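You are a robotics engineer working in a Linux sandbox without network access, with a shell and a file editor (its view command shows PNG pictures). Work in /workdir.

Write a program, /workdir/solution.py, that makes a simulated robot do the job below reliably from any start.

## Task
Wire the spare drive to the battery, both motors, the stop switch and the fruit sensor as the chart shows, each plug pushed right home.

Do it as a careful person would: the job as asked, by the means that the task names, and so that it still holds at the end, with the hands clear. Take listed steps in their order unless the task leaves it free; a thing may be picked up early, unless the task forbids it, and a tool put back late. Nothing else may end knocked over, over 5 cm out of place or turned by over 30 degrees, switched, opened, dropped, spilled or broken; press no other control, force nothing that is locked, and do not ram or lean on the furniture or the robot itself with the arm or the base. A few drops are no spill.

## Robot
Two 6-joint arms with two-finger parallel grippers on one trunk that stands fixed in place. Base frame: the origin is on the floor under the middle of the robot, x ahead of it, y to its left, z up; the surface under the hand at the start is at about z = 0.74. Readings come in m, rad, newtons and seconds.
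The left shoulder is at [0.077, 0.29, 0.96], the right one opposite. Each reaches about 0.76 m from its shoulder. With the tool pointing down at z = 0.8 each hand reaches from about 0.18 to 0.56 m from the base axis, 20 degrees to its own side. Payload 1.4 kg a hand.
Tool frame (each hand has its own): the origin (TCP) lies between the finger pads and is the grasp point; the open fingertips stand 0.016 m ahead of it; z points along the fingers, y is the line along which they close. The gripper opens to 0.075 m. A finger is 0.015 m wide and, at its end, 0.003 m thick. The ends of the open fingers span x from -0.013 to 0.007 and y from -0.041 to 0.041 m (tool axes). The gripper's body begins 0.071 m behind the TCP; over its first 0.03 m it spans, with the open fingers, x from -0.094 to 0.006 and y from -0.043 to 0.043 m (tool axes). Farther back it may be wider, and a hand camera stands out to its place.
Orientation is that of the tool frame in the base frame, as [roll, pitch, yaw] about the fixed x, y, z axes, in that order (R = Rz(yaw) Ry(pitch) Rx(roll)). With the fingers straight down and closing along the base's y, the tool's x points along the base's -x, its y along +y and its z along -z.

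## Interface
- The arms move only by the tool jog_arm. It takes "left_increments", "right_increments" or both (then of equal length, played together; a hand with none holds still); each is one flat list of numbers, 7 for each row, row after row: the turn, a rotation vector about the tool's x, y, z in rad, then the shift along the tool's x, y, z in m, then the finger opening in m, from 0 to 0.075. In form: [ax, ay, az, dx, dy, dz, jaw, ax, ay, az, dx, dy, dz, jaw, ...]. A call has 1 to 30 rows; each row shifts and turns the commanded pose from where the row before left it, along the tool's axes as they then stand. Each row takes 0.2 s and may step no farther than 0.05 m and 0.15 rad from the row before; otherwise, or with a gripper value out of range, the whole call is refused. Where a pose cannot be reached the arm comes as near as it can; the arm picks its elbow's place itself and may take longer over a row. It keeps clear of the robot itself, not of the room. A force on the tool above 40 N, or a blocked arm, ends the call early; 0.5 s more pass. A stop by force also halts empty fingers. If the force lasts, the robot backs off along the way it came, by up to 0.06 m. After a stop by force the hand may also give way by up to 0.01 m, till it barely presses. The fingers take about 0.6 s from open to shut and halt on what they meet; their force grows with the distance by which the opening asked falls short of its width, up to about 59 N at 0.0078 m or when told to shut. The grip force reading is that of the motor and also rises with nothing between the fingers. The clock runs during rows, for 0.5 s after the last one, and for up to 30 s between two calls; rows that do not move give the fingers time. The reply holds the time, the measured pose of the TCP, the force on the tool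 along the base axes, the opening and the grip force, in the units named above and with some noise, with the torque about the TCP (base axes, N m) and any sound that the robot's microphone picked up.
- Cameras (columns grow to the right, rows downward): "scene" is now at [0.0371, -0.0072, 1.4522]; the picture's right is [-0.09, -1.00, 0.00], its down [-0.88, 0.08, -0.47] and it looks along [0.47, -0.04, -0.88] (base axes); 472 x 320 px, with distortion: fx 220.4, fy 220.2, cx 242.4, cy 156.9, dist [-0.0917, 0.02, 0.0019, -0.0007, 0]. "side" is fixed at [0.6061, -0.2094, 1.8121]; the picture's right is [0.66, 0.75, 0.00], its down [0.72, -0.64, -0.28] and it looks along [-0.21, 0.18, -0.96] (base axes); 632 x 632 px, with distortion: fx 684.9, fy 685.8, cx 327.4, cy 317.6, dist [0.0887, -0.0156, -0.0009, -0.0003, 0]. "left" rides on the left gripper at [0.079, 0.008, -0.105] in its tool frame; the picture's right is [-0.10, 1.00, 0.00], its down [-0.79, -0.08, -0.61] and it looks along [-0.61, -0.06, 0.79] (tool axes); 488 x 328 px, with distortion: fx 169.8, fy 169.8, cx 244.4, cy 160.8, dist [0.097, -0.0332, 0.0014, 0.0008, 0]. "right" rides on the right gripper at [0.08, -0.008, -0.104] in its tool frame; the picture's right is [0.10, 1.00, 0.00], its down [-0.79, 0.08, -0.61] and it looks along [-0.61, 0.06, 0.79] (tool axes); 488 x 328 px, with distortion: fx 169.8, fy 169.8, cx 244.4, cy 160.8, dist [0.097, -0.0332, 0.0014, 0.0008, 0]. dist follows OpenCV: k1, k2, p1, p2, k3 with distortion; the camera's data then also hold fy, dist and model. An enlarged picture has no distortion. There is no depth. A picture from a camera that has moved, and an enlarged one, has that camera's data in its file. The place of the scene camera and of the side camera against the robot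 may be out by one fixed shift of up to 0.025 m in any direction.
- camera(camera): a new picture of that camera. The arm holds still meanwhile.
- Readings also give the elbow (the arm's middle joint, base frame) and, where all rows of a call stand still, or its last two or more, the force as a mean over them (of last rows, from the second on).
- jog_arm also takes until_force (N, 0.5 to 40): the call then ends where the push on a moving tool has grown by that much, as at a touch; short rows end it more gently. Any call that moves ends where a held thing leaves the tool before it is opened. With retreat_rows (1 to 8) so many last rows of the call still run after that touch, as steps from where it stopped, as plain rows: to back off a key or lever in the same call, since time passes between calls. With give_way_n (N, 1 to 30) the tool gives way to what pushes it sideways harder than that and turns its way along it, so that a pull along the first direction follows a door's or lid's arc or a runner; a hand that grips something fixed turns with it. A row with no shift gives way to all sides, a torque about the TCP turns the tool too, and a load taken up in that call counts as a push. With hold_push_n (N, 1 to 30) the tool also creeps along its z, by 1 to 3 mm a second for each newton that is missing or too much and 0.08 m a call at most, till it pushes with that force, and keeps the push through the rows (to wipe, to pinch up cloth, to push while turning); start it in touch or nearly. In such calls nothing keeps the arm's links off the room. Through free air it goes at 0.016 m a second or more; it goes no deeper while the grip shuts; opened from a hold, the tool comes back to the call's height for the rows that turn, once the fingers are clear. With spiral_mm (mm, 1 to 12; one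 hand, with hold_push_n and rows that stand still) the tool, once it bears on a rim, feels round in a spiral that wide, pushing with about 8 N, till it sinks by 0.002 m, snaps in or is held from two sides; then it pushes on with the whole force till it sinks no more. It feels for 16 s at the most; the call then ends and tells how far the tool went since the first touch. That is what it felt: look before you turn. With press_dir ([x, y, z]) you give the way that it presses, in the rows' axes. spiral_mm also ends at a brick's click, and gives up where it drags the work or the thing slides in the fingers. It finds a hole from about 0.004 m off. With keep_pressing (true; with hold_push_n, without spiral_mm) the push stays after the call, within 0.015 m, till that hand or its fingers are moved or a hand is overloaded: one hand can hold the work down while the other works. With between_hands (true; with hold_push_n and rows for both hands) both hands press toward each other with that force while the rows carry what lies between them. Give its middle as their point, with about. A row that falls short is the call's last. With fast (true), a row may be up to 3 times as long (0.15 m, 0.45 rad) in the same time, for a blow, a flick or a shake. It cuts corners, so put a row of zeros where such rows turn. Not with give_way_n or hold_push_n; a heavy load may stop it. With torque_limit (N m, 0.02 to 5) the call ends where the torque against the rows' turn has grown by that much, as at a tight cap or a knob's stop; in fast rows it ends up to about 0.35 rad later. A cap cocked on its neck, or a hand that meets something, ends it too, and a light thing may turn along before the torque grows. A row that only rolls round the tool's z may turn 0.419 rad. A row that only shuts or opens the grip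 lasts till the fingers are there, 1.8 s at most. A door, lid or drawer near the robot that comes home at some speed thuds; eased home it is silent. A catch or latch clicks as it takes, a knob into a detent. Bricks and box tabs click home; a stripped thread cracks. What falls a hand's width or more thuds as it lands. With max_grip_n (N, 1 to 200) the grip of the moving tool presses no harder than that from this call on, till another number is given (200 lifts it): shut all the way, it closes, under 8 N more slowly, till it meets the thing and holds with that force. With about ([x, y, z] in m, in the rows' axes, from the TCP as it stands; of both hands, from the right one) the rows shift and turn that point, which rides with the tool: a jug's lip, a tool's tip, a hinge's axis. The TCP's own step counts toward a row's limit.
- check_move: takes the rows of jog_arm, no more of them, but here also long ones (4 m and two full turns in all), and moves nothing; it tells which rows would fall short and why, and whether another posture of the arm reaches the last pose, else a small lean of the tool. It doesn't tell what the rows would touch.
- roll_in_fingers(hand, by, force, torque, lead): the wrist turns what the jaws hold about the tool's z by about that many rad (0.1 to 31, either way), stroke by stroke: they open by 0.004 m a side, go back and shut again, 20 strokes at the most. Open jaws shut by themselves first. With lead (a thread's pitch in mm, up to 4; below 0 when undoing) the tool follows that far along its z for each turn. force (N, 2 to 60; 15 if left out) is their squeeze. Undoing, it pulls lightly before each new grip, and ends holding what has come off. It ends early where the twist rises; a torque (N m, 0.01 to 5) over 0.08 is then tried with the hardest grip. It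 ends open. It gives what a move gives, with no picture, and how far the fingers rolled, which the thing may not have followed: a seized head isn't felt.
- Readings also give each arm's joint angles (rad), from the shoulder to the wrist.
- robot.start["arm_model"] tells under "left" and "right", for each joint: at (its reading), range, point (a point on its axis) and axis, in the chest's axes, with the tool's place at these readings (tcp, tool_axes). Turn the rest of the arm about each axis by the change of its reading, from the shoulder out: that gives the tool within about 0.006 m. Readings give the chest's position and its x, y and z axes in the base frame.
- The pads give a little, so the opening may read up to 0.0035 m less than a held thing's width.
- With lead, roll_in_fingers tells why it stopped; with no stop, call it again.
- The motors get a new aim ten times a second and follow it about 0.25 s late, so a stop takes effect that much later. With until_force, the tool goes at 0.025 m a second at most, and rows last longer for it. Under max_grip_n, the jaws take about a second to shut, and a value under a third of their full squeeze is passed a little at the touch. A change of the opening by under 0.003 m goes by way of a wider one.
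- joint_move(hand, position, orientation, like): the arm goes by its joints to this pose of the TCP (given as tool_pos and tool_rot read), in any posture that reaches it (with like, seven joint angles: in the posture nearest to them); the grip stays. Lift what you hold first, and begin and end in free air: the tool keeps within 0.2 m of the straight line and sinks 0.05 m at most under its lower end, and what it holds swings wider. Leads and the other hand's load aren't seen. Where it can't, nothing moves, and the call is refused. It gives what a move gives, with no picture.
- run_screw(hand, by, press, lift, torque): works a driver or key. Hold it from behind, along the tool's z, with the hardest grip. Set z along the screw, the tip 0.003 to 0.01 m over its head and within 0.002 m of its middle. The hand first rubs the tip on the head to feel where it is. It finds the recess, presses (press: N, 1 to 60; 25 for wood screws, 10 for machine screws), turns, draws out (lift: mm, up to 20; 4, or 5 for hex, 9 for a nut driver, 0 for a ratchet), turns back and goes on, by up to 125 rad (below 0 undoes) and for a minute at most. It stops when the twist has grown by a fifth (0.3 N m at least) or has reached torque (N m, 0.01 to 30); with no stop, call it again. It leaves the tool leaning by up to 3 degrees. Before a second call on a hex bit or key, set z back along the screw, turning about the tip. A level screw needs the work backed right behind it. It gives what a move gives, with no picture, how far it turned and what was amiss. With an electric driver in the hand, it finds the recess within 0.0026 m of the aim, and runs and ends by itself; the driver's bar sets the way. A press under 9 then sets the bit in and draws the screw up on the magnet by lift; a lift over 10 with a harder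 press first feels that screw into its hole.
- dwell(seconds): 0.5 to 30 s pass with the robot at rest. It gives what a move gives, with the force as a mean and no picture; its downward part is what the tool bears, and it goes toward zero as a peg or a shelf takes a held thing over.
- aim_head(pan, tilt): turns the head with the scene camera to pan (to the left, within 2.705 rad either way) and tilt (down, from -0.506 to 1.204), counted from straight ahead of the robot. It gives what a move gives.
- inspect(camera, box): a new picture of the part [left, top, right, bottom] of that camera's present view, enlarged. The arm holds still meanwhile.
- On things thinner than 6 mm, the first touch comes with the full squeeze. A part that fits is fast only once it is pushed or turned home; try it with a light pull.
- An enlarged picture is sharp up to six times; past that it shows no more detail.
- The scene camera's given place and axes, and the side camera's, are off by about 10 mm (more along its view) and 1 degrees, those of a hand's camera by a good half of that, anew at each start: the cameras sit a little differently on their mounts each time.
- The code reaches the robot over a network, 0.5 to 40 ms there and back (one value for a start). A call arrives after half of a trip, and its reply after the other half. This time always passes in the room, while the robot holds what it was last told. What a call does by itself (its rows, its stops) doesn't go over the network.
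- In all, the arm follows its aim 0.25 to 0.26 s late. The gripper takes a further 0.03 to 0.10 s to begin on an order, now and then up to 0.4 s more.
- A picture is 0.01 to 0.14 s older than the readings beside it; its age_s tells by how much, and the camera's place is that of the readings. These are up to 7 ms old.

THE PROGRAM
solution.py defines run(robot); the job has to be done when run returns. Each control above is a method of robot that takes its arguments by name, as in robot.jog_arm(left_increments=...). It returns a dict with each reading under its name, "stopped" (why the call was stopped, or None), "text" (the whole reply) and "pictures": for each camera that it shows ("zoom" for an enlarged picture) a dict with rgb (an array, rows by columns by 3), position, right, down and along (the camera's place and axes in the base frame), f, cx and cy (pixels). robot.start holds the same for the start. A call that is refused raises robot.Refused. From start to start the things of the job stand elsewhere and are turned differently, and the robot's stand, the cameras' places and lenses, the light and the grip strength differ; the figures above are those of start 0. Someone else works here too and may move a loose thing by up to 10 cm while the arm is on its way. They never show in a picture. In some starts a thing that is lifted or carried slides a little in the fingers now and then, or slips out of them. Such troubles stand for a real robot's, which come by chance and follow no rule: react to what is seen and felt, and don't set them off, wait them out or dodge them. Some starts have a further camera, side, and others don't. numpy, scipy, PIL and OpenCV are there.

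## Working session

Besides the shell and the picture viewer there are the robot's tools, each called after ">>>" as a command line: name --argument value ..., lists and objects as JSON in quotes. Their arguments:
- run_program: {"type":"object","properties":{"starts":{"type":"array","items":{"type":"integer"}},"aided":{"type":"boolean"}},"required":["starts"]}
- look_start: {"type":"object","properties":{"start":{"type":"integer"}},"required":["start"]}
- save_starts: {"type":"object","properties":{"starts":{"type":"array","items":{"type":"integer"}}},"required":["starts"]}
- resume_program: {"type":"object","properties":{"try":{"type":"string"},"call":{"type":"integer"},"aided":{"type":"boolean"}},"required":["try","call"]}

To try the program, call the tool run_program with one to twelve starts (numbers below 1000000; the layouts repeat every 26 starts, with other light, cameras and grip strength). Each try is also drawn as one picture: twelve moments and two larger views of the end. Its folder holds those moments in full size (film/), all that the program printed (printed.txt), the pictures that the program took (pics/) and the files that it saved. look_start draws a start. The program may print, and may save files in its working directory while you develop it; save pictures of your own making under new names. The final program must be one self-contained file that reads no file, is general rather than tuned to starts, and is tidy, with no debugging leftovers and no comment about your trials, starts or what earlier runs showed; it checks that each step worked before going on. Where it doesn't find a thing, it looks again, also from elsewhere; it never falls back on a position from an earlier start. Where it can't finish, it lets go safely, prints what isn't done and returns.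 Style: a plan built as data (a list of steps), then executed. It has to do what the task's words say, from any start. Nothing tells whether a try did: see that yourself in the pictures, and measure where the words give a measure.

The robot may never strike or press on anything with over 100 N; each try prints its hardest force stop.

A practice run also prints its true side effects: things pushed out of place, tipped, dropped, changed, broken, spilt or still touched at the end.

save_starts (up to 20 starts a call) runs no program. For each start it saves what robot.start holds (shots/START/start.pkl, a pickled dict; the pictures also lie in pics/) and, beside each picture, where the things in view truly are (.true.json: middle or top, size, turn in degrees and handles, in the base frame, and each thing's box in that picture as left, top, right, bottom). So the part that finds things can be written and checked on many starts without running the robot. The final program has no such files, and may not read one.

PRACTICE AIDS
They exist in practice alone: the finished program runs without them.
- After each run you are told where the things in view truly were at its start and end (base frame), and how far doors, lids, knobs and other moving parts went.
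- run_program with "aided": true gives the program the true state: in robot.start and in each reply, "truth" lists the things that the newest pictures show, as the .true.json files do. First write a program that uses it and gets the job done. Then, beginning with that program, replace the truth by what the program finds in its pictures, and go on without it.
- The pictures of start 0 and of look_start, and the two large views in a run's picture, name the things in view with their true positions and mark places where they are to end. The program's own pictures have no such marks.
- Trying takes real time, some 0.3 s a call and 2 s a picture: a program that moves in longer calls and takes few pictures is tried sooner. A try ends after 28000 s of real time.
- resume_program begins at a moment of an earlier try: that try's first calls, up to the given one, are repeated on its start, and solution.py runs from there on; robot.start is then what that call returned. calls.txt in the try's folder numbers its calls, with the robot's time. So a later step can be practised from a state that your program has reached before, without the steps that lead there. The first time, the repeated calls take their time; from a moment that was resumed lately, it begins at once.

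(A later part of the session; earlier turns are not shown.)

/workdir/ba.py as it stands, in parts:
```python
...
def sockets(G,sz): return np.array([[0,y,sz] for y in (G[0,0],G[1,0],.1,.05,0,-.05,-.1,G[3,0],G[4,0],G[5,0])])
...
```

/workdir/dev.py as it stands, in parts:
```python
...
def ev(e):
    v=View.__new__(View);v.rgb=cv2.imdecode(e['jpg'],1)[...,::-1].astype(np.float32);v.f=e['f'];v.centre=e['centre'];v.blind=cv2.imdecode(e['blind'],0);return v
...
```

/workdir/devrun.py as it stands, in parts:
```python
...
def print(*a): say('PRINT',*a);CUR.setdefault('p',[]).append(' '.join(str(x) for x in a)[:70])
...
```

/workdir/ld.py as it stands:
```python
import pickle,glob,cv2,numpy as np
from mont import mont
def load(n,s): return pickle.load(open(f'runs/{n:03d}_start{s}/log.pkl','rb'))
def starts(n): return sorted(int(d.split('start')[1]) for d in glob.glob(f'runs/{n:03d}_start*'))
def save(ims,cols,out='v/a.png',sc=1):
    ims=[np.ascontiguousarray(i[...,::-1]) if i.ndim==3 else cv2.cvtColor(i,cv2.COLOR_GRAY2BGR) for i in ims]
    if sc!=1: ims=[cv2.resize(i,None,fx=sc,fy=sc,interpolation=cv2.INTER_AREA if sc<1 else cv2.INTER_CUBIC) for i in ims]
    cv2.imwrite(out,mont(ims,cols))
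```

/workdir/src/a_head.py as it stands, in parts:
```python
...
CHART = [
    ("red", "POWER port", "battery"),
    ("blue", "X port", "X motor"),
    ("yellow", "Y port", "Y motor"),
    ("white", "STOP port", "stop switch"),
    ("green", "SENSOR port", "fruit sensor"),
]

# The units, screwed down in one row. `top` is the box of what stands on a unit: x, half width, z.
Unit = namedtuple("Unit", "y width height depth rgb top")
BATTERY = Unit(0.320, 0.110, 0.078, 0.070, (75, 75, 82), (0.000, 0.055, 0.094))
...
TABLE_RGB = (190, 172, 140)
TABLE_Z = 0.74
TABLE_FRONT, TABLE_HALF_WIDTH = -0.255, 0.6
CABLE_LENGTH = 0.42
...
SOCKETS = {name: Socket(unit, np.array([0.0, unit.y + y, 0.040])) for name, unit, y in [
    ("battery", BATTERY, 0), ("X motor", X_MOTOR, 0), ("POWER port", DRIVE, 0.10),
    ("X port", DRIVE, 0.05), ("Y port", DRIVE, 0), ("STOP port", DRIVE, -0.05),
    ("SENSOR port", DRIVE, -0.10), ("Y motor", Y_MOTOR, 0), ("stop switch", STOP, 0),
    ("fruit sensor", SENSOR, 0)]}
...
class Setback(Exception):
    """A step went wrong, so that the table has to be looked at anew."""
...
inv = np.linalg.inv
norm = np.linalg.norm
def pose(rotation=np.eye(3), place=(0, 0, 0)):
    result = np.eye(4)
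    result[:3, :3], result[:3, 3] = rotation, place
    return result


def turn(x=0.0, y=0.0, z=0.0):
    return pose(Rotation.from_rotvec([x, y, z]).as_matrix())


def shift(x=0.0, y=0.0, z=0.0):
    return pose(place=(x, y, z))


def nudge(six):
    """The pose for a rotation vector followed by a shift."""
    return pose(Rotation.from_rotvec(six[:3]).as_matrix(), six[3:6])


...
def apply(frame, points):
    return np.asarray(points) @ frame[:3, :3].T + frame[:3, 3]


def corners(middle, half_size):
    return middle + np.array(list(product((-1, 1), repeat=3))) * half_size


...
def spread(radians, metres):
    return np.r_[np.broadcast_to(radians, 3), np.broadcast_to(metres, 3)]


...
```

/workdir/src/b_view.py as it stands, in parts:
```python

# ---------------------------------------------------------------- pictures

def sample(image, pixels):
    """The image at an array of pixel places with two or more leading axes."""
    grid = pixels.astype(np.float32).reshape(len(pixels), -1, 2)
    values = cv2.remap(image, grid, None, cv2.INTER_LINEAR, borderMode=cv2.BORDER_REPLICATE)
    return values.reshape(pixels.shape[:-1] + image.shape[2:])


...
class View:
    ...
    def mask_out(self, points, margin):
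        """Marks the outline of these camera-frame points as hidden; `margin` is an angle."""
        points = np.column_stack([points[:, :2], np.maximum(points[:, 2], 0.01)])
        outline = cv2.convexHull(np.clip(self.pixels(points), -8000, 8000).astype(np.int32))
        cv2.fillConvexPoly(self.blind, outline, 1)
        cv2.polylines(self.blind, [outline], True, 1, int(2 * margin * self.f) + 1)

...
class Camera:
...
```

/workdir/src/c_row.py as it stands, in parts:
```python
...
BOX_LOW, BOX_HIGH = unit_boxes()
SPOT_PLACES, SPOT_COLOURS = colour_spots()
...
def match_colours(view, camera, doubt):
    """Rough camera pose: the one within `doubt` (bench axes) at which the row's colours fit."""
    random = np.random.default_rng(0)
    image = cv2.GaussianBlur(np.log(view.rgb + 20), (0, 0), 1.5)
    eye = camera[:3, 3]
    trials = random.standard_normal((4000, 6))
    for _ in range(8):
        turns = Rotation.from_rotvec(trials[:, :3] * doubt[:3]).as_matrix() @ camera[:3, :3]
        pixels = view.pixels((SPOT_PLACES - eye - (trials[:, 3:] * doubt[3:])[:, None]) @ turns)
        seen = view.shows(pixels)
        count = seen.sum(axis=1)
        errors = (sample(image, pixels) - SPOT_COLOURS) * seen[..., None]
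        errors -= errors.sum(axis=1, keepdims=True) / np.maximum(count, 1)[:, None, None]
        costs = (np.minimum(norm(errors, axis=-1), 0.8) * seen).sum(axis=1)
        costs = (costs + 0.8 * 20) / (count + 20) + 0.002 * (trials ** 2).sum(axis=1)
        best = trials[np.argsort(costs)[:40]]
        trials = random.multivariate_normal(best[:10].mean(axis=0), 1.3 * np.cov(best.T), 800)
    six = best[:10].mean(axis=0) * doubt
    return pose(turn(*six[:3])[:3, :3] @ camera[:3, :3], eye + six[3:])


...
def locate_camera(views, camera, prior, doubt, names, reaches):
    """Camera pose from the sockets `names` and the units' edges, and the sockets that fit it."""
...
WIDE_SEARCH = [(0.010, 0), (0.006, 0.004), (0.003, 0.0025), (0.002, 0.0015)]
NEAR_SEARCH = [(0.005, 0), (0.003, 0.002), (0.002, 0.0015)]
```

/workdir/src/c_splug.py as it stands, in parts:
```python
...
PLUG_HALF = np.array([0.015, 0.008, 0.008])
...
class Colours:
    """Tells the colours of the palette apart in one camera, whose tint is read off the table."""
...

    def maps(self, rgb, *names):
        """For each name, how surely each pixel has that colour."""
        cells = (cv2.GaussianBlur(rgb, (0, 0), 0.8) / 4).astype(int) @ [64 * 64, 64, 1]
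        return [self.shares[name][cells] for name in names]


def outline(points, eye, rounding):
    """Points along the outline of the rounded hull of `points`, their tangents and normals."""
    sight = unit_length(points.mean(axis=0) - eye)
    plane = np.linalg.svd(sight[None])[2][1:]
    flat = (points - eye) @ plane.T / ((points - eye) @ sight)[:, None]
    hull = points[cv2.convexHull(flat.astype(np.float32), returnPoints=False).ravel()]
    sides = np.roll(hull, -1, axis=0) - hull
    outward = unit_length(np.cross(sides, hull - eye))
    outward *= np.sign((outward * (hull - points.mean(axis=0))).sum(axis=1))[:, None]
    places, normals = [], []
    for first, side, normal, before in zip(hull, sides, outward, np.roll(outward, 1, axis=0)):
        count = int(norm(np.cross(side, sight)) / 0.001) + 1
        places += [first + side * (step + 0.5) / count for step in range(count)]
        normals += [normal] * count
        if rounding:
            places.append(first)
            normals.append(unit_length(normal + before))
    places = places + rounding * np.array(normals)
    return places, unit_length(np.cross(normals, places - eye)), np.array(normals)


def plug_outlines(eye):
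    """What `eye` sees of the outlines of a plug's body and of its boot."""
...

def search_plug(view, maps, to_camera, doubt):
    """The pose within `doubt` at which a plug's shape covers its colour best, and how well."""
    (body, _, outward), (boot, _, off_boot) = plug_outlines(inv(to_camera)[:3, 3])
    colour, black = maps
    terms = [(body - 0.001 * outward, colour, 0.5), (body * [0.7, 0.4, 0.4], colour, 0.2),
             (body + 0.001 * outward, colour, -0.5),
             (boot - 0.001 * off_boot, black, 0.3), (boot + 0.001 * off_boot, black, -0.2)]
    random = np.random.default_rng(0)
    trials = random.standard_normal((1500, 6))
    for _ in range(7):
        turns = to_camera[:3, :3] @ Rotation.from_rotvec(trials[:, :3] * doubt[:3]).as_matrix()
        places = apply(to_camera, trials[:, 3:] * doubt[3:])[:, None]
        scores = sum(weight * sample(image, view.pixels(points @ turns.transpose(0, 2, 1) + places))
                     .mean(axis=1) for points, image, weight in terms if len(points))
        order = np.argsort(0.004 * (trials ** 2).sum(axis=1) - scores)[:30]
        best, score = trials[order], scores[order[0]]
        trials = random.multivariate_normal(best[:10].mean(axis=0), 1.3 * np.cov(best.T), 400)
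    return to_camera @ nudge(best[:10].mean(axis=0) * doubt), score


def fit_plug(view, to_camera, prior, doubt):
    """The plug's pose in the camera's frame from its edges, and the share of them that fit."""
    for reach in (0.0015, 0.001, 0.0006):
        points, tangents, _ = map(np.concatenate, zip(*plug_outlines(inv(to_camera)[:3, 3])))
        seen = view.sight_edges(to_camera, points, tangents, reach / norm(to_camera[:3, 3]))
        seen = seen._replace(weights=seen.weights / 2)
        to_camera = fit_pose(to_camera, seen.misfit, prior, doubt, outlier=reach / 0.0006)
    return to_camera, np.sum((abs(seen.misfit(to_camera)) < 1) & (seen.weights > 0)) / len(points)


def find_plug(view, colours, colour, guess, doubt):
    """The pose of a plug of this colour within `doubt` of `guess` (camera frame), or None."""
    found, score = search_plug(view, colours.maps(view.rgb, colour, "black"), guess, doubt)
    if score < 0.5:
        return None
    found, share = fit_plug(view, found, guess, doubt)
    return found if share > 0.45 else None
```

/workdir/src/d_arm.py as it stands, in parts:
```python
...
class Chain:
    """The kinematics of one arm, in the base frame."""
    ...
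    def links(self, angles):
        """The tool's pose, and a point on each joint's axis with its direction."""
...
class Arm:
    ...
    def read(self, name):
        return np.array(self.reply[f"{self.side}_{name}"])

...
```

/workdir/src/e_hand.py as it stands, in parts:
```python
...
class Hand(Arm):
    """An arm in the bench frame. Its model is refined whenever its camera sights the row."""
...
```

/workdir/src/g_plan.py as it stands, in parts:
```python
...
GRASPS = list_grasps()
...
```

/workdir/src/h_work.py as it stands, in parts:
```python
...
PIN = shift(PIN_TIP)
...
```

>>> run_program --starts '[0]'

```text
start 0: the program ran to its end; ended at 5 s after 185 calls; force stops 0; side effects: none; picture: runs/020_start0/film.png
truly, at the start (base frame, m): red lead middle [0.282, 0.125, 0.743]; red plug middle [0.293, 0.357, 0.748], turned 135.0 degrees; red plug middle [0.271, -0.108, 0.748], turned 51.0 degrees; blue lead middle [0.432, -0.202, 0.743]; blue plug middle [0.451, 0.03, 0.748], turned 39.0 degrees; blue plug middle [0.414, -0.434, 0.748], turned 119.0 degrees; yellow lead middle [0.285, -0.085, 0.743]; yellow plug middle [0.304, 0.147, 0.748], turned 105.0 degrees; yellow plug middle [0.266, -0.317, 0.748], turned 143.0 degrees; white lead middle [0.363, -0.215, 0.743]; white plug middle [0.366, 0.018, 0.748], turned 82.0 degrees; white plug middle [0.36, -0.448, 0.748], turned 51.0 degrees; green lead middle [0.422, 0.232, 0.743]; green plug middle [0.439, 0.465, 0.748], turned 60.0 degrees; green plug middle [0.404, 0.0, 0.748], turned 64.0 degrees
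truly, at the end (base frame, m): red lead middle [0.282, 0.125, 0.743]; red plug middle [0.293, 0.357, 0.748], turned 135.0 degrees; red plug middle [0.271, -0.108, 0.748], turned 51.0 degrees; blue lead middle [0.432, -0.202, 0.743]; blue plug middle [0.451, 0.03, 0.748], turned 39.0 degrees; blue plug middle [0.414, -0.434, 0.748], turned 119.0 degrees; yellow lead middle [0.285, -0.085, 0.743]; yellow plug middle [0.304, 0.147, 0.748], turned 105.0 degrees; yellow plug middle [0.266, -0.317, 0.748], turned 143.0 degrees; white lead middle [0.363, -0.215, 0.743]; white plug middle [0.366, 0.018, 0.748], turned 82.0 degrees; white plug middle [0.36, -0.448, 0.748], turned 51.0 degrees; green lead middle [0.422, 0.232, 0.743]; green plug middle [0.439, 0.465, 0.748], turned 60.0 degrees; green plug middle [0.404, 0.0, 0.748], turned 64.0 degrees
moves None cpu 1 None None
```

```bash
cd /workdir && python - <<'E'
from dev import *
import re,collections
e=[e for e in load(20,0) if e['k']=='chk'][0];print(e['last'])
C=collections.Counter(re.sub(r'[-0-9.]+','#',r[5] or 'None') for r in e['R'])
for k,v in C.most_common(8): print(v,k[:400])
E
```

```text
{'stopped': None, 'text': 'every row is in reach', 'every row is in reach': ''}
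152 every row is in reach
126 None
122 skip
24 left hand would fall short: row # (row #: the arm would meet the robot's body; short by # m and # rad; no clear posture reaches the last pose from here; it does with the tool turned by [#, #, #] rad about the base axes)
6 left hand would fall short: row # (row #: the arm would meet the robot's body; short by # m and # rad; no clear posture reaches the last pose from here)
2 left hand would fall short: row # (row #: the arm would meet the robot's body; short by # m and # rad; another posture of the arm reaches the last pose)
```

```bash
cd /workdir && python - <<'E'
from dev import *
L=load(20,0);R=[e for e in L if e['k']=='chk'][0]['R'];st=[e for e in L if e['k']=='start'][0]['start'];ch=Chain(st,'left')
for x in (0.24,0.28,0.32):
  for y in (0.0,0.1,0.2,0.3,0.4,0.5):
    print(x,y,' '.join(''.join('.' if r[5] is None else 'o' if r[5] in('skip','every row is in reach') else 'X' for r in R if r[:2]==(x,y) and r[3]==hd) for hd in (-120,-90,-60,-30,0,30,60,90,120)))
rows=[]
for r in R:
    if r[5] and r[5]!='skip':
        tool,piv,ax=ch.links(r[4]);rows.append((r[5][0]=='l',r[:4],r[4].round(2),piv[3].round(3),piv[4].round(3),apply(tool,[0.079,0,-.105]).round(3)))
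for b in rows:
    if b[0]: print(*b)
print('ok nearest');
for b in sorted([b for b in rows if not b[0]],key=lambda b:b[3][0])[:14]: print(*b)
E
```

```text
0.24 0.0 oo oo Xo Xo oo oo .. .. ..
0.24 0.1 oo oo Xo Xo Xo Xo .. .. ..
0.24 0.2 oo oo Xo .o XX Xo Xo .. ..
0.24 0.3 .. oo Xo .o .X .o Xo oo ..
0.24 0.4 .. .. oo Xo Xo .X Xo oo oo
0.24 0.5 .. .. .. oo Xo Xo Xo oo oo
0.28 0.0 oo oo oo Xo oo oo .. .. ..
0.28 0.1 oo oo oo Xo Xo oo .. .. ..
0.28 0.2 oo oo oo Xo Xo Xo oo .. ..
0.28 0.3 .. oo oo Xo .o Xo oo oo ..
0.28 0.4 .. .. oo oo Xo Xo oo oo oo
0.28 0.5 .. .. .. oo oo Xo oo oo oo
0.32 0.0 oo oo oo oo oo oo .. .. ..
0.32 0.1 oo oo oo oo oo oo oo .. ..
0.32 0.2 .. oo oo oo oo oo oo .. ..
0.32 0.3 .. oo oo oo oo oo oo oo ..
0.32 0.4 .. .. oo oo oo oo oo oo ..
0.32 0.5 .. .. oo oo oo oo oo oo oo
True (0.24, 0.0, 0.76, -60) [ 1.03  0.41  2.55 -0.51  1.56 -0.02] [0.179 0.104 0.972] [0.219 0.037 0.941] [0.176 0.111 0.79 ]
True (0.24, 0.0, 0.76, -30) [ 1.15  0.43  2.47 -0.35  1.96  0.51] [0.16  0.075 0.977] [0.19  0.007 0.938] [0.129 0.064 0.79 ]
True (0.24, 0.1, 0.76, -60) [ 0.76  0.24  2.87 -0.64  1.39 -0.22] [0.17  0.195 0.973] [0.226 0.142 0.941] [0.176 0.211 0.79 ]
True (0.24, 0.1, 0.76, -30) [ 0.95  0.24  2.85 -0.6   1.84  0.34] [0.151 0.173 0.975] [0.195 0.111 0.94 ] [0.129 0.164 0.79 ]
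True (0.24, 0.1, 0.76, 0) [ 1.08  0.28  2.67 -0.18  2.17  0.96] [0.154 0.124 0.985] [0.184 0.068 0.93 ] [0.112 0.1   0.79 ]
True (0.24, 0.1, 0.76, 30) [1.11 0.43 2.37 0.4  2.27 1.66] [0.178 0.06  0.99 ] [0.194 0.028 0.914] [0.129 0.036 0.79 ]
True (0.24, 0.2, 0.76, -60) [ 0.25  0.09  3.02 -0.5   1.09 -0.67] [0.167 0.273 0.98 ] [0.236 0.255 0.936] [0.176 0.311 0.79 ]
True (0.24, 0.2, 0.76, 0) [ 0.75  0.09  3.04 -0.53  2.03  0.62] [0.139 0.226 0.979] [0.191 0.177 0.936] [0.112 0.2   0.79 ]
True (0.24, 0.2, 0.86, 0) [ 0.75 -0.57  2.8   0.36  2.03  0.62] [0.139 0.226 1.079] [0.191 0.177 1.036] [0.112 0.2   0.89 ]
True (0.24, 0.2, 0.76, 30) [0.86 0.18 2.79 0.02 2.25 1.33] [0.169 0.172 0.989] [0.202 0.134 0.922] [0.129 0.136 0.79 ]
True (0.24, 0.2, 0.76, 60) [0.85 0.36 2.51 0.54 2.23 1.99] [0.216 0.122 0.987] [0.229 0.108 0.906] [0.176 0.089 0.79 ]
True (0.24, 0.3, 0.76, -60) [-0.42  0.12  2.86  0.07  0.88 -1.43] [0.197 0.361 0.989] [0.239 0.379 0.919] [0.176 0.411 0.79 ]
True (0.24, 0.3, 0.86, 0) [-0.   -0.91  2.92  0.43  1.57 -0.  ] [0.119 0.3   1.072] [0.197 0.3   1.041] [0.112 0.3   0.89 ]
True (0.24, 0.3, 0.76, 60) [0.42 0.12 2.86 0.07 2.26 1.43] [0.197 0.239 0.989] [0.239 0.221 0.919] [0.176 0.189 0.79 ]
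True (0.24, 0.4, 0.76, -30) [-0.86  0.18  2.79  0.02  0.89 -1.33] [0.169 0.428 0.989] [0.202 0.466 0.922] [0.129 0.464 0.79 ]
True (0.24, 0.4, 0.76, 0) [-0.75  0.09  3.04 -0.53  1.12 -0.62] [0.139 0.373 0.979] [0.191 0.423 0.936] [0.112 0.4   0.79 ]
True (0.24, 0.4, 0.86, 30) [-0.5  -0.7   2.87  0.27  1.59  0.02] [0.135 0.341 1.072] [0.203 0.378 1.041] [0.129 0.336 0.89 ]
True (0.24, 0.4, 0.76, 60) [-0.25  0.09  3.02 -0.5   2.05  0.66] [0.167 0.327 0.98 ] [0.236 0.345 0.936] [0.176 0.289 0.79 ]
True (0.24, 0.5, 0.76, 0) [-1.08  0.28  2.67 -0.18  0.97 -0.96] [0.154 0.476 0.984] [0.184 0.532 0.93 ] [0.112 0.5   0.79 ]
True (0.24, 0.5, 0.76, 30) [-0.95  0.24  2.85 -0.6   1.3  -0.34] [0.151 0.427 0.975] [0.195 0.489 0.94 ] [0.129 0.436 0.79 ]
True (0.24, 0.5, 0.76, 60) [-0.76  0.24  2.86 -0.64  1.75  0.22] [0.17  0.405 0.973] [0.226 0.458 0.941] [0.176 0.389 0.79 ]
True (0.28, 0.0, 0.76, -30) [ 1.03  0.47  2.4  -0.36  1.89  0.41] [0.194 0.074 0.975] [0.233 0.009 0.939] [0.169 0.064 0.79 ]
True (0.28, 0.1, 0.76, -30) [ 0.81  0.3   2.75 -0.59  1.75  0.22] [0.184 0.17  0.973] [0.238 0.114 0.941] [0.169 0.164 0.79 ]
True (0.28, 0.1, 0.76, 0) [ 0.94  0.33  2.6  -0.25  2.12  0.81] [0.187 0.127 0.982] [0.228 0.071 0.933] [0.152 0.1   0.79 ]
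True (0.28, 0.2, 0.76, -30) [ 0.38  0.19  2.98 -0.72  1.48 -0.11] [0.173 0.254 0.973] [0.245 0.225 0.941] [0.169 0.264 0.79 ]
True (0.28, 0.2, 0.76, 0) [ 0.6   0.18  2.93 -0.57  1.94  0.48] [0.172 0.224 0.977] [0.234 0.182 0.938] [0.152 0.2   0.79 ]
True (0.28, 0.2, 0.76, 30) [ 0.72  0.24  2.71 -0.07  2.22  1.15] [0.202 0.176 0.987] [0.245 0.138 0.926] [0.169 0.136 0.79 ]
True (0.28, 0.3, 0.76, -30) [-0.23  0.13  2.98 -0.52  1.12 -0.62] [0.179 0.328 0.979] [0.249 0.344 0.936] [0.169 0.364 0.79 ]
True (0.28, 0.3, 0.76, 30) [ 0.23  0.13  2.98 -0.52  2.03  0.62] [0.179 0.272 0.979] [0.249 0.256 0.936] [0.169 0.236 0.79 ]
True (0.28, 0.4, 0.76, 0) [-0.6   0.18  2.93 -0.58  1.2  -0.48] [0.172 0.376 0.976] [0.234 0.418 0.938] [0.152 0.4   0.79 ]
True (0.28, 0.4, 0.76, 30) [-0.39  0.19  2.98 -0.72  1.66  0.11] [0.173 0.346 0.973] [0.245 0.375 0.941] [0.169 0.336 0.79 ]
True (0.28, 0.5, 0.76, 30) [-0.81  0.3   2.75 -0.59  1.39 -0.22] [0.185 0.43  0.973] [0.238 0.486 0.941] [0.169 0.436 0.79 ]
ok nearest
False (0.24, 0.2, 0.86, -30) [ 0.5  -0.71  2.87  0.27  1.55 -0.02] [0.135 0.259 1.072] [0.203 0.222 1.041] [0.129 0.264 0.89 ]
False (0.24, 0.4, 0.86, 0) [-0.75 -0.57  2.8   0.36  1.12 -0.62] [0.139 0.373 1.079] [0.191 0.423 1.036] [0.112 0.4   0.89 ]
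False (0.24, 0.3, 0.86, -30) [-0.3  -0.72  2.85  0.5   1.08 -0.7 ] [0.142 0.326 1.08 ] [0.209 0.347 1.035] [0.129 0.364 0.89 ]
False (0.24, 0.3, 0.86, 30) [ 0.3  -0.72  2.85  0.5   2.06  0.69] [0.142 0.274 1.08 ] [0.209 0.253 1.035] [0.129 0.236 0.89 ]
False (0.24, 0.1, 0.86, -30) [ 0.95 -0.29  2.68  0.1   1.84  0.34] [0.151 0.173 1.075] [0.195 0.111 1.04 ] [0.129 0.164 0.89 ]
False (0.24, 0.5, 0.86, 30) [-0.95 -0.29  2.68  0.1   1.3  -0.34] [0.151 0.427 1.075] [0.195 0.489 1.04 ] [0.129 0.436 0.89 ]
False (0.24, 0.1, 0.86, 0) [ 1.08 -0.12  2.51  0.38  2.17  0.96] [0.154 0.124 1.085] [0.184 0.068 1.03 ] [0.112 0.1   0.89 ]
False (0.24, 0.5, 0.86, 0) [-1.08 -0.12  2.51  0.38  0.97 -0.96] [0.154 0.476 1.084] [0.184 0.532 1.03 ] [0.112 0.5   0.89 ]
False (0.28, 0.3, 0.86, 0) [-0.   -0.61  2.84  0.21  1.57 -0.  ] [0.159 0.3   1.072] [0.237 0.3   1.041] [0.152 0.3   0.89 ]
False (0.24, 0.2, 0.86, -60) [ 0.25 -0.55  2.79  0.37  1.09 -0.67] [0.167 0.273 1.08 ] [0.236 0.255 1.036] [0.176 0.311 0.89 ]
False (0.24, 0.4, 0.86, 60) [-0.25 -0.55  2.79  0.37  2.05  0.66] [0.167 0.327 1.08 ] [0.236 0.345 1.036] [0.176 0.289 0.89 ]
False (0.24, 0.2, 0.86, 30) [ 0.86 -0.27  2.6   0.66  2.25  1.33] [0.169 0.172 1.089] [0.202 0.134 1.022] [0.129 0.136 0.89 ]
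False (0.24, 0.4, 0.86, -30) [-0.86 -0.27  2.6   0.66  0.89 -1.33] [0.169 0.428 1.089] [0.202 0.466 1.022] [0.129 0.464 0.89 ]
False (0.24, 0.1, 0.86, -60) [ 0.76 -0.31  2.7   0.07  1.39 -0.22] [0.17  0.195 1.073] [0.226 0.142 1.041] [0.176 0.211 0.89 ]
```

```bash
cd /workdir && cat > t16.py <<'E'
from dev import *
L=load(18,0);D=pickle.load(open('t8.pkl','rb'));R={e['n']:e for e in L if e['k']=='row'}
txt=open('runs/018_start0/log.txt').read().split('\n')
st=pickle.load(open('shots/0/start.pkl','rb'))
class RB: start=st
H={s:Hand(RB,s) for s in('left','right')}
hs=[e for e in L if e['k']=='hands'][0]
for h,er in zip(H.values(),hs['errors']): h.rough_bench=hs['bench'];h.errors=er
rng=np.random.default_rng(0);out={}
for n,s,ang,cam,soc,g in D[::2]:
    tip=inv(H[s].mount)@inv(GRASPS[0].tool)@PIN;p=(cam@tip)[:3,3]
    if p[0]<-0.012 or abs(p[2]-.04)>.008: continue
    name=min(SOCKETS,key=lambda k:abs(SOCKETS[k].place[1]-p[1]))
    e=R[n];vs=[ev(v) for v in e['views']];doubt=spread(0.008,0.002)
    g=cam@nudge(rng.normal(size=6)*spread(.006,.0012))
    for key,(v,names) in dict(both=(vs,e['names']),wide=(vs[:1],e['names']),zoom=(vs[1:],e['names']),eboth=(vs,[]),ewide=(vs[:1],[]),ezoom=(vs[1:],[])).items():
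        c,_=locate_camera(v,g,g,doubt,names,NEAR_SEARCH)
        out.setdefault(name,{}).setdefault(key,[]).append(((c@tip)[:3,3]-p)*1e3)
for name,o in out.items():
    print(name,len(o['both']),' '.join('%s %s'%(k,np.sqrt((np.array(v)**2).mean(0)).round(1)) for k,v in o.items()))
E
time python t16.py
```

```text
POWER port 8 both [0. 0. 0.] wide [0.1 0.4 0.2] zoom [0.2 0.1 0.2] eboth [0.6 0.2 0.1] ewide [0.2 0.4 0.2] ezoom [1.2 0.2 0.6]
battery 3 both [0.  0.  0.1] wide [0.2 0.3 0.6] zoom [0.1 0.  0.1] eboth [0.  0.  0.1] ewide [0.3 0.3 0.6] ezoom [0.1 0.  0.1]
X port 37 both [0. 0. 0.] wide [0.1 0.4 0.2] zoom [0.2 0.1 0.1] eboth [0.8 0.6 0.6] ewide [0.8 0.7 0.6] ezoom [1.2 1.5 1.1]
X motor 5 both [0. 0. 0.] wide [0.  0.3 0.3] zoom [0.2 0.1 0.3] eboth [0.1 0.1 0.1] ewide [0.2 0.2 0.2] ezoom [0.2 0.1 0.3]
Y port 6 both [0.3 0.1 0.1] wide [0.2 0.3 0.4] zoom [0.5 0.2 0.2] eboth [0.4 0.5 0.2] ewide [0.5 0.5 0.3] ezoom [0.3 1.8 0.3]
stop switch 3 both [0.1 0.  0. ] wide [0.1 0.4 0.3] zoom [0.4 0.1 0.2] eboth [0.2 0.  0.2] ewide [0.2 0.4 0.3] ezoom [0.4 0.1 0.2]
STOP port 8 both [0.1 0.  0. ] wide [0.1 0.2 0.2] zoom [0.2 0.1 0.1] eboth [0.3 1.7 0.1] ewide [0.6 1.2 0.2] ezoom [1.3 1.1 0.7]
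SENSOR port 41 both [0.2 0.1 0.1] wide [0.3 0.3 0.3] zoom [1.  0.3 0.4] eboth [0.7 0.2 0.7] ewide [0.6 0.4 0.6] ezoom [1.4 0.4 1. ]
real	0m28.188s
user	0m28.195s
sys	0m0.118s
```

```bash
cd /workdir && python - <<'E'
p='src/c_splug.py';s=open(p).read()
old=s[s.index("    def maps(self, rgb, *names):"):s.index("def outline(")]
new='''    def maps(self, rgb):
        """For each name in the palette, how surely each pixel has that colour."""
        cells = (cv2.GaussianBlur(rgb, (0, 0), 0.8) / 4).astype(int) @ [64 * 64, 64, 1]
        return {name: shares[cells] for name, shares in self.shares.items()}


def other_leads(maps, colour):
    return sum(maps[name] for name in LEAD_COLOURS if name != colour)


'''
s=s.replace(old,new)
old=s[s.index("def search_plug("):s.index("def fit_plug(")]
new='''def search_plug(view, maps, colour, to_camera, doubt):
    """The pose within `doubt` at which a plug's shape covers its colour best, and how well.

    Other leads may lie over the plug, so their colours count half in the search.
    """
    (body, _, outward), (boot, _, off_boot) = plug_outlines(inv(to_camera)[:3, 3])

    def rate(trials, hidden):
        terms = [(body - 0.001 * outward, maps[colour] + hidden, 0.5),
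                 (body * [0.7, 0.4, 0.4], maps[colour] + hidden, 0.2),
                 (body + 0.001 * outward, maps[colour], -0.5),
                 (boot - 0.001 * off_boot, maps["black"] + hidden, 0.3),
                 (boot + 0.001 * off_boot, maps["black"], -0.2)]
        turns = to_camera[:3, :3] @ Rotation.from_rotvec(trials[:, :3] * doubt[:3]).as_matrix()
        places = apply(to_camera, trials[:, 3:] * doubt[3:])[:, None]
        return sum(weight * sample(image, view.pixels(points @ turns.transpose(0, 2, 1) + places))
                   .mean(axis=1) for points, image, weight in terms if len(points))

    hidden = other_leads(maps, colour) / 2
    best = minimise(lambda trials: 0.004 * (trials ** 2).sum(axis=1) - rate(trials, hidden), 400)
    return to_camera @ nudge(best * doubt), rate(best[None], 0)[0]


'''
s=s.replace(old,new)
s=s.replace("""    found, score = search_plug(view, colours.maps(view.rgb, colour, "black"), guess, doubt)
    if score < 0.5:""","""    found, score = search_plug(view, colours.maps(view.rgb), colour, guess, doubt)
    if score < 0.4:""")
open(p,'w').write(s)

p='src/a_head.py';s=open(p).read()
s=s.replace('''

# ---------------------------------------------------------------- pictures
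''','''

def minimise(costs_of, count):
    """The six numbers, each of about size 1, with the least cost, by ever narrower trials."""
    random = np.random.default_rng(0)
    trials = random.standard_normal((4 * count, 6))
    for _ in range(8):
        best = trials[np.argsort(costs_of(trials))[:35]]
        middle = best[:10].mean(axis=0)
        trials = random.multivariate_normal(middle, 1.3 * np.cov(best.T), count)
    return middle


# ---------------------------------------------------------------- pictures
''') if '# ---------------------------------------------------------------- pictures' in s else s+'''

def minimise(costs_of, count):
    """The six numbers, each of about size 1, with the least cost, by ever narrower trials."""
    random = np.random.default_rng(0)
    trials = random.standard_normal((4 * count, 6))
    for _ in range(8):
        best = trials[np.argsort(costs_of(trials))[:35]]
        middle = best[:10].mean(axis=0)
        trials = random.multivariate_normal(middle, 1.3 * np.cov(best.T), count)
    return middle
'''
s=s.replace('''    ("green", "SENSOR port", "fruit sensor"),
]
''','''    ("green", "SENSOR port", "fruit sensor"),
]
LEAD_COLOURS = [colour for colour, _, _ in CHART]
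COLOUR_AT = {name: colour for colour, *names in CHART for name in names}
''')
open(p,'w').write(s)

p='src/c_row.py';s=open(p).read()
old=s[s.index("    random = np.random.default_rng(0)\n    image"):s.index("    return pose(turn(*six[:3])")]
new='''    image = cv2.GaussianBlur(np.log(view.rgb + 20), (0, 0), 1.5)
    eye = camera[:3, 3]

    def costs_of(trials):
        turns = Rotation.from_rotvec(trials[:, :3] * doubt[:3]).as_matrix() @ camera[:3, :3]
        pixels = view.pixels((SPOT_PLACES - eye - (trials[:, 3:] * doubt[3:])[:, None]) @ turns)
        seen = view.shows(pixels)
        count = seen.sum(axis=1)
        errors = (sample(image, pixels) - SPOT_COLOURS) * seen[..., None]
        errors -= errors.sum(axis=1, keepdims=True) / np.maximum(count, 1)[:, None, None]
        costs = (np.minimum(norm(errors, axis=-1), 0.8) * seen).sum(axis=1)
        return (costs + 0.8 * 20) / (count + 20) + 0.002 * (trials ** 2).sum(axis=1)

    six = minimise(costs_of, 1000) * doubt
'''
s=s.replace(old,new)
open(p,'w').write(s)
E
grep -n "minimise" src/*.py
cat > src/f_survey.py <<'E'


# ---------------------------------------------------------------- the table from above

HEAD_AIMS = [(0.0, 1.05), (0.15, 1.1), (-0.15, 1.0)]
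MAP_X = np.arange(TABLE_FRONT, 0.08, 0.001)
MAP_Y = np.arange(-TABLE_HALF_WIDTH, TABLE_HALF_WIDTH, 0.001)
STRIPS = np.array_split(MAP_Y, 4)
ALONG_PLUG = np.arange(-0.03, 0.0251, 0.002)
HOME_WITHIN = 0.002

# A loose plug; `covered` lists the places along it where another lead lies over it.
Plug = namedtuple("Plug", "colour pose covered")
# The loose plugs, the gap before each plug in a socket, and for each lead a map of where it lies.
Survey = namedtuple("Survey", "loose gaps leads")


def seated(socket, short=0.0):
    """The pose of a plug in this socket that is `short` of home."""
    return shift(*SOCKETS[socket].place) @ shift(-PLUG_HALF[0] - short)


def sight_gap(view, camera, colours, socket):
    """How far the plug in this socket is from home, or None if there is none in it."""
    guess = inv(camera) @ seated(socket, 0.002)
    doubt = np.array([0.25, 0.01, 0.01, 0.003, 0.0002, 0.0001])
    found = find_plug(view, colours, COLOUR_AT[socket], guess, doubt)
    if found is None:
        return None
    x, y, z = (inv(seated(socket)) @ camera @ found)[:3, 3]
    return -x if np.hypot(y, z) < 0.003 else None


def flatten(view, camera, maps, strip, height):
    """The colour maps of a strip of the table from straight above, for things at this height."""
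    spots = np.stack(np.broadcast_arrays(MAP_X[:, None], strip[None], height), axis=-1)
    pixels = view.pixels(apply(inv(camera), spots))
    shown = view.shows(pixels) & (abs(strip) < TABLE_HALF_WIDTH)
    return {name: sample(image, pixels) * shown for name, image in maps.items()}


def spot_plugs(view, camera, maps, strip):
    """The plugs on this strip of the table, each with how surely it is one."""
    wider = np.arange(strip[0] - 0.02, strip[-1] + 0.02, 0.001)
    flat = flatten(view, camera, maps, wider, PLUG_HALF[2])
    headings = [turn(z=angle) for angle in np.linspace(0, 2 * np.pi, 36, endpoint=False)]
    doubt = np.array([0.2, 0.1, 0.15, 0.004, 0.002, 0.0015])
    boot = np.outer(np.arange(-0.024, -0.015, 0.002), [1, 0, 0])
    top = np.interp(ALONG_PLUG, [-0.025, -0.017, -0.015, 0.015, 0.017], [3, 6, 9, 9, 3]) * 1e-3
    ridge = np.column_stack([ALONG_PLUG, 0 * top, top])

    def at(image, plugs, points):
        return sample(image, view.pixels(np.array([apply(plug, points) for plug in plugs])))

    found = []
    for colour in LEAD_COLOURS:
        others = other_leads(maps, colour)
        cover = cv2.GaussianBlur(flat[colour], (0, 0), 6)
        peaks = (cover > 0.4) & (cover == cv2.dilate(cover, np.ones((15, 15))))
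        for row, column in sorted(zip(*np.nonzero(peaks)), key=lambda peak: -cover[peak])[:5]:
            spot = inv(camera) @ shift(MAP_X[row], wider[column], PLUG_HALF[2])
            trials = [spot @ heading @ shift(along)
                      for heading in headings for along in (-0.006, 0, 0.006)]
            fits = (at(maps["black"] + others / 2, trials, boot).mean(axis=1)
                    + 2 * at(maps[colour] + others / 2, trials,
                             corners(0, [0.011, 0.004, 0.004])).mean(axis=1))
            plug, score = search_plug(view, maps, colour, trials[np.argmax(fits)], doubt)
            if score > 0.35:
                covered = ALONG_PLUG[at(others, [plug], ridge)[0] > 0.7]
                found.append((score, Plug(colour, camera @ plug, covered)))
    return found


def likeliest(found, gaps):
    """The surest of these finds, so that no lead has more than two plugs."""
    loose = []
    for _, plug in sorted(found, key=lambda entry: -entry[0]):
        same = [other.pose[:3, 3] for other in loose if other.colour == plug.colour]
        count = len(same) + sum(COLOUR_AT[socket] == plug.colour for socket in gaps)
        if count < 2 and all(norm(place - plug.pose[:3, 3]) > 0.015 for place in same):
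            loose.append(plug)
    return loose


class Overview:
    """The head's camera, placed in the bench frame by the row of units."""

    def __init__(self, robot):
        self.camera = Camera(robot, "scene")
        for pan, tilt in HEAD_AIMS:
            robot.aim_head(pan=pan, tilt=tilt)
            whole = self.camera.look()
            guess = shift(-0.53, 0, -TABLE_Z) @ whole.told_pose
            self.place = match_colours(whole, guess, np.array([5, 5, 20, 40, 70, 10]) * 1e-3)
            views = [self.look(corners((0, y, 0.04), [0, 0.16, 0.04])) for y in (0.26, 0, -0.28)]
            self.place, sockets = locate_camera(views, self.place, guess, spread(0.03, 1), SOCKETS,
                                                WIDE_SEARCH)
            if len(sockets) >= 7:
                self.bench = shift(*(whole.told_pose @ inv(self.place))[:2, 3], TABLE_Z)
                self.colours = Colours(whole, self.place)
                return
        raise Setback("the row of units is not in sight")

    def look(self, points):
        return self.camera.look(apply(inv(self.place), points))

    def gap_at(self, socket, view):
        """The gap before the plug in this socket; looks closer unless it is plainly home."""
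        short = sight_gap(view, self.place, self.colours, socket)
        if short is None or short > HOME_WITHIN / 2:
            view = self.look(apply(seated(socket), corners(0, 0.03)))
            short = sight_gap(view, self.place, self.colours, socket)
        return short

    def survey(self, filled):
        """Looks at the sockets that should be `filled`, and at everything on the table."""
        views = [self.look(corners((MAP_X.mean(), strip.mean(), 0.01), [0.175, 0.18, 0.01]))
                 for strip in STRIPS]
        ends = [strip[-1] for strip in STRIPS]
        gaps = {socket: self.gap_at(socket, views[np.searchsorted(ends, SOCKETS[socket].place[1])])
                for socket in sorted(filled)}
        gaps = {socket: short for socket, short in gaps.items() if short is not None}
        found, flats = [], []
        for view, strip in zip(views, STRIPS):
            mask_standing(view, self.place, gaps)
            maps = self.colours.maps(view.rgb)
            flats.append(flatten(view, self.place, maps, strip, 0.003))
            found += spot_plugs(view, self.place, maps, strip)
        leads = {colour: np.hstack([flat[colour] for flat in flats]) for colour in LEAD_COLOURS}
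        return Survey(likeliest(found, gaps), gaps, leads)


def mask_standing(view, camera, gaps):
    """Hides the units and the plugs in their sockets."""
    boxes = [corners((low + high) / 2, (high - low) / 2) for low, high in zip(BOX_LOW, BOX_HIGH)]
    for points in boxes + [apply(seated(*entry), corners(0, PLUG_HALF)) for entry in gaps.items()]:
        view.mask_out(apply(inv(camera), points), 0.001)
E
sed -i 's/TABLE_FRONT, TABLE_HALF_WIDTH = -0.255, 0.6/TABLE_FRONT, TABLE_HALF_WIDTH = -0.255, 0.588/' src/a_head.py
cat >> dev.py <<'E'
def mkcolours(tint):
    class V:
        rgb=np.ones((4,4,3),np.float32)*np.array(tint*TABLE_RGB,np.float32)
        def pixels(s,p): return p[...,:2]*0+1
        def shows(s,p): return np.ones(p.shape[:-1],bool)
    return Colours(V(),np.eye(4))
def resurvey(e,C):
    found=[]
    for v,strip in zip(e['views'],STRIPS):
        v=ev(v);found+=spot_plugs(v,e['place'],C.maps(v.rgb),strip)
    return found
E
cat > t17.py <<'E'
from dev import *
L=load(18,0);S=[e for e in L if e['k']=='survey'];C=mkcolours(S[0]['tint'])
for e in S[::2]+S[-1:]:
    t=time.time();f=resurvey(e,C);l=likeliest(f,e['gaps'])
    g={}
    for s in e['gaps']:
        v=ev(e['views'][np.searchsorted([x[-1] for x in STRIPS],SOCKETS[s].place[1])]);v.blind*=0
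        r=sight_gap(v,e['place'],C,s);g[s]=None if r is None else round(r*1e3,1)
    print(e['n'],len(l)+len(e['gaps']),'%.1fs'%(time.time()-t),' '.join('%s%.2f%s'%(p.colour[0],sc,'' if any(p is q for q in l) else '!') for sc,p in sorted(f,key=lambda x:x[0])[:6]),[float(x) if x is not None else x for x in g.values()])
E
python t17.py
```

```text
src/a_head.py:118:def minimise(costs_of, count):
src/c_row.py:64:    six = minimise(costs_of, 1000) * doubt
src/c_splug.py:108:    best = minimise(lambda trials: 0.004 * (trials ** 2).sum(axis=1) - rate(trials, hidden), 400)
3 10 0.8s w0.58! w0.60 w0.60 g0.73 y0.74 r0.77 []
64 10 0.8s w0.58! w0.60 w0.62 y0.66 g0.74 g0.77! [0.0, -0.6]
106 10 0.9s w0.58! w0.58 w0.62 y0.66 g0.73 b0.75 [0.0, -0.7]
187 10 0.9s w0.58! w0.59 w0.61 y0.66 g0.74 b0.75! [0.0, -0.6]
203 10 0.9s w0.59! w0.59 w0.62 y0.66 b0.71! g0.74 [0.1, -0.7]
219 10 1.0s w0.58! w0.59 w0.60 y0.66 g0.73 b0.75! [0.0, -0.6]
258 10 0.8s w0.47! w0.48 w0.59 y0.60 g0.73 g0.77! [-0.3, -0.6, 0.6]
289 10 0.9s y0.51 w0.58! w0.59 w0.60 g0.74 g0.77! [-0.3, 0.8, -0.7, 0.5]
329 10 1.0s y0.47! y0.48 w0.58! w0.58 w0.60 g0.61! [-0.7, -0.7, 0.5, 0.8, -0.3]
370 10 1.1s y0.48! y0.50 w0.59 g0.62! g0.62 g0.73 [-0.6, 0.7, -0.8, -0.3, -0.6, 0.5]
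431 10 1.0s y0.47! y0.47 g0.73 g0.76! g0.77 [0.5, -0.6, 0.8, -0.5, -0.3, -0.4, 0.5]
508 10 1.0s g0.60! y0.71 g0.76 g0.80 [0.6, -0.6, 0.7, 0.1, -0.3, -0.2, 0.6]
589 10 1.0s y0.72 g0.75 g0.80 [0.6, -0.4, 0.7, 0.2, -0.2, -0.2, 0.6]
652 10 1.0s g0.68 y0.72 [0.6, -0.3, 0.8, 0.3, 3.0, -0.1, -0.2, 0.6]
652 10 1.0s g0.68 y0.72 [0.6, -0.3, 0.8, 0.3, 3.0, -0.1, -0.2, 0.6]
```

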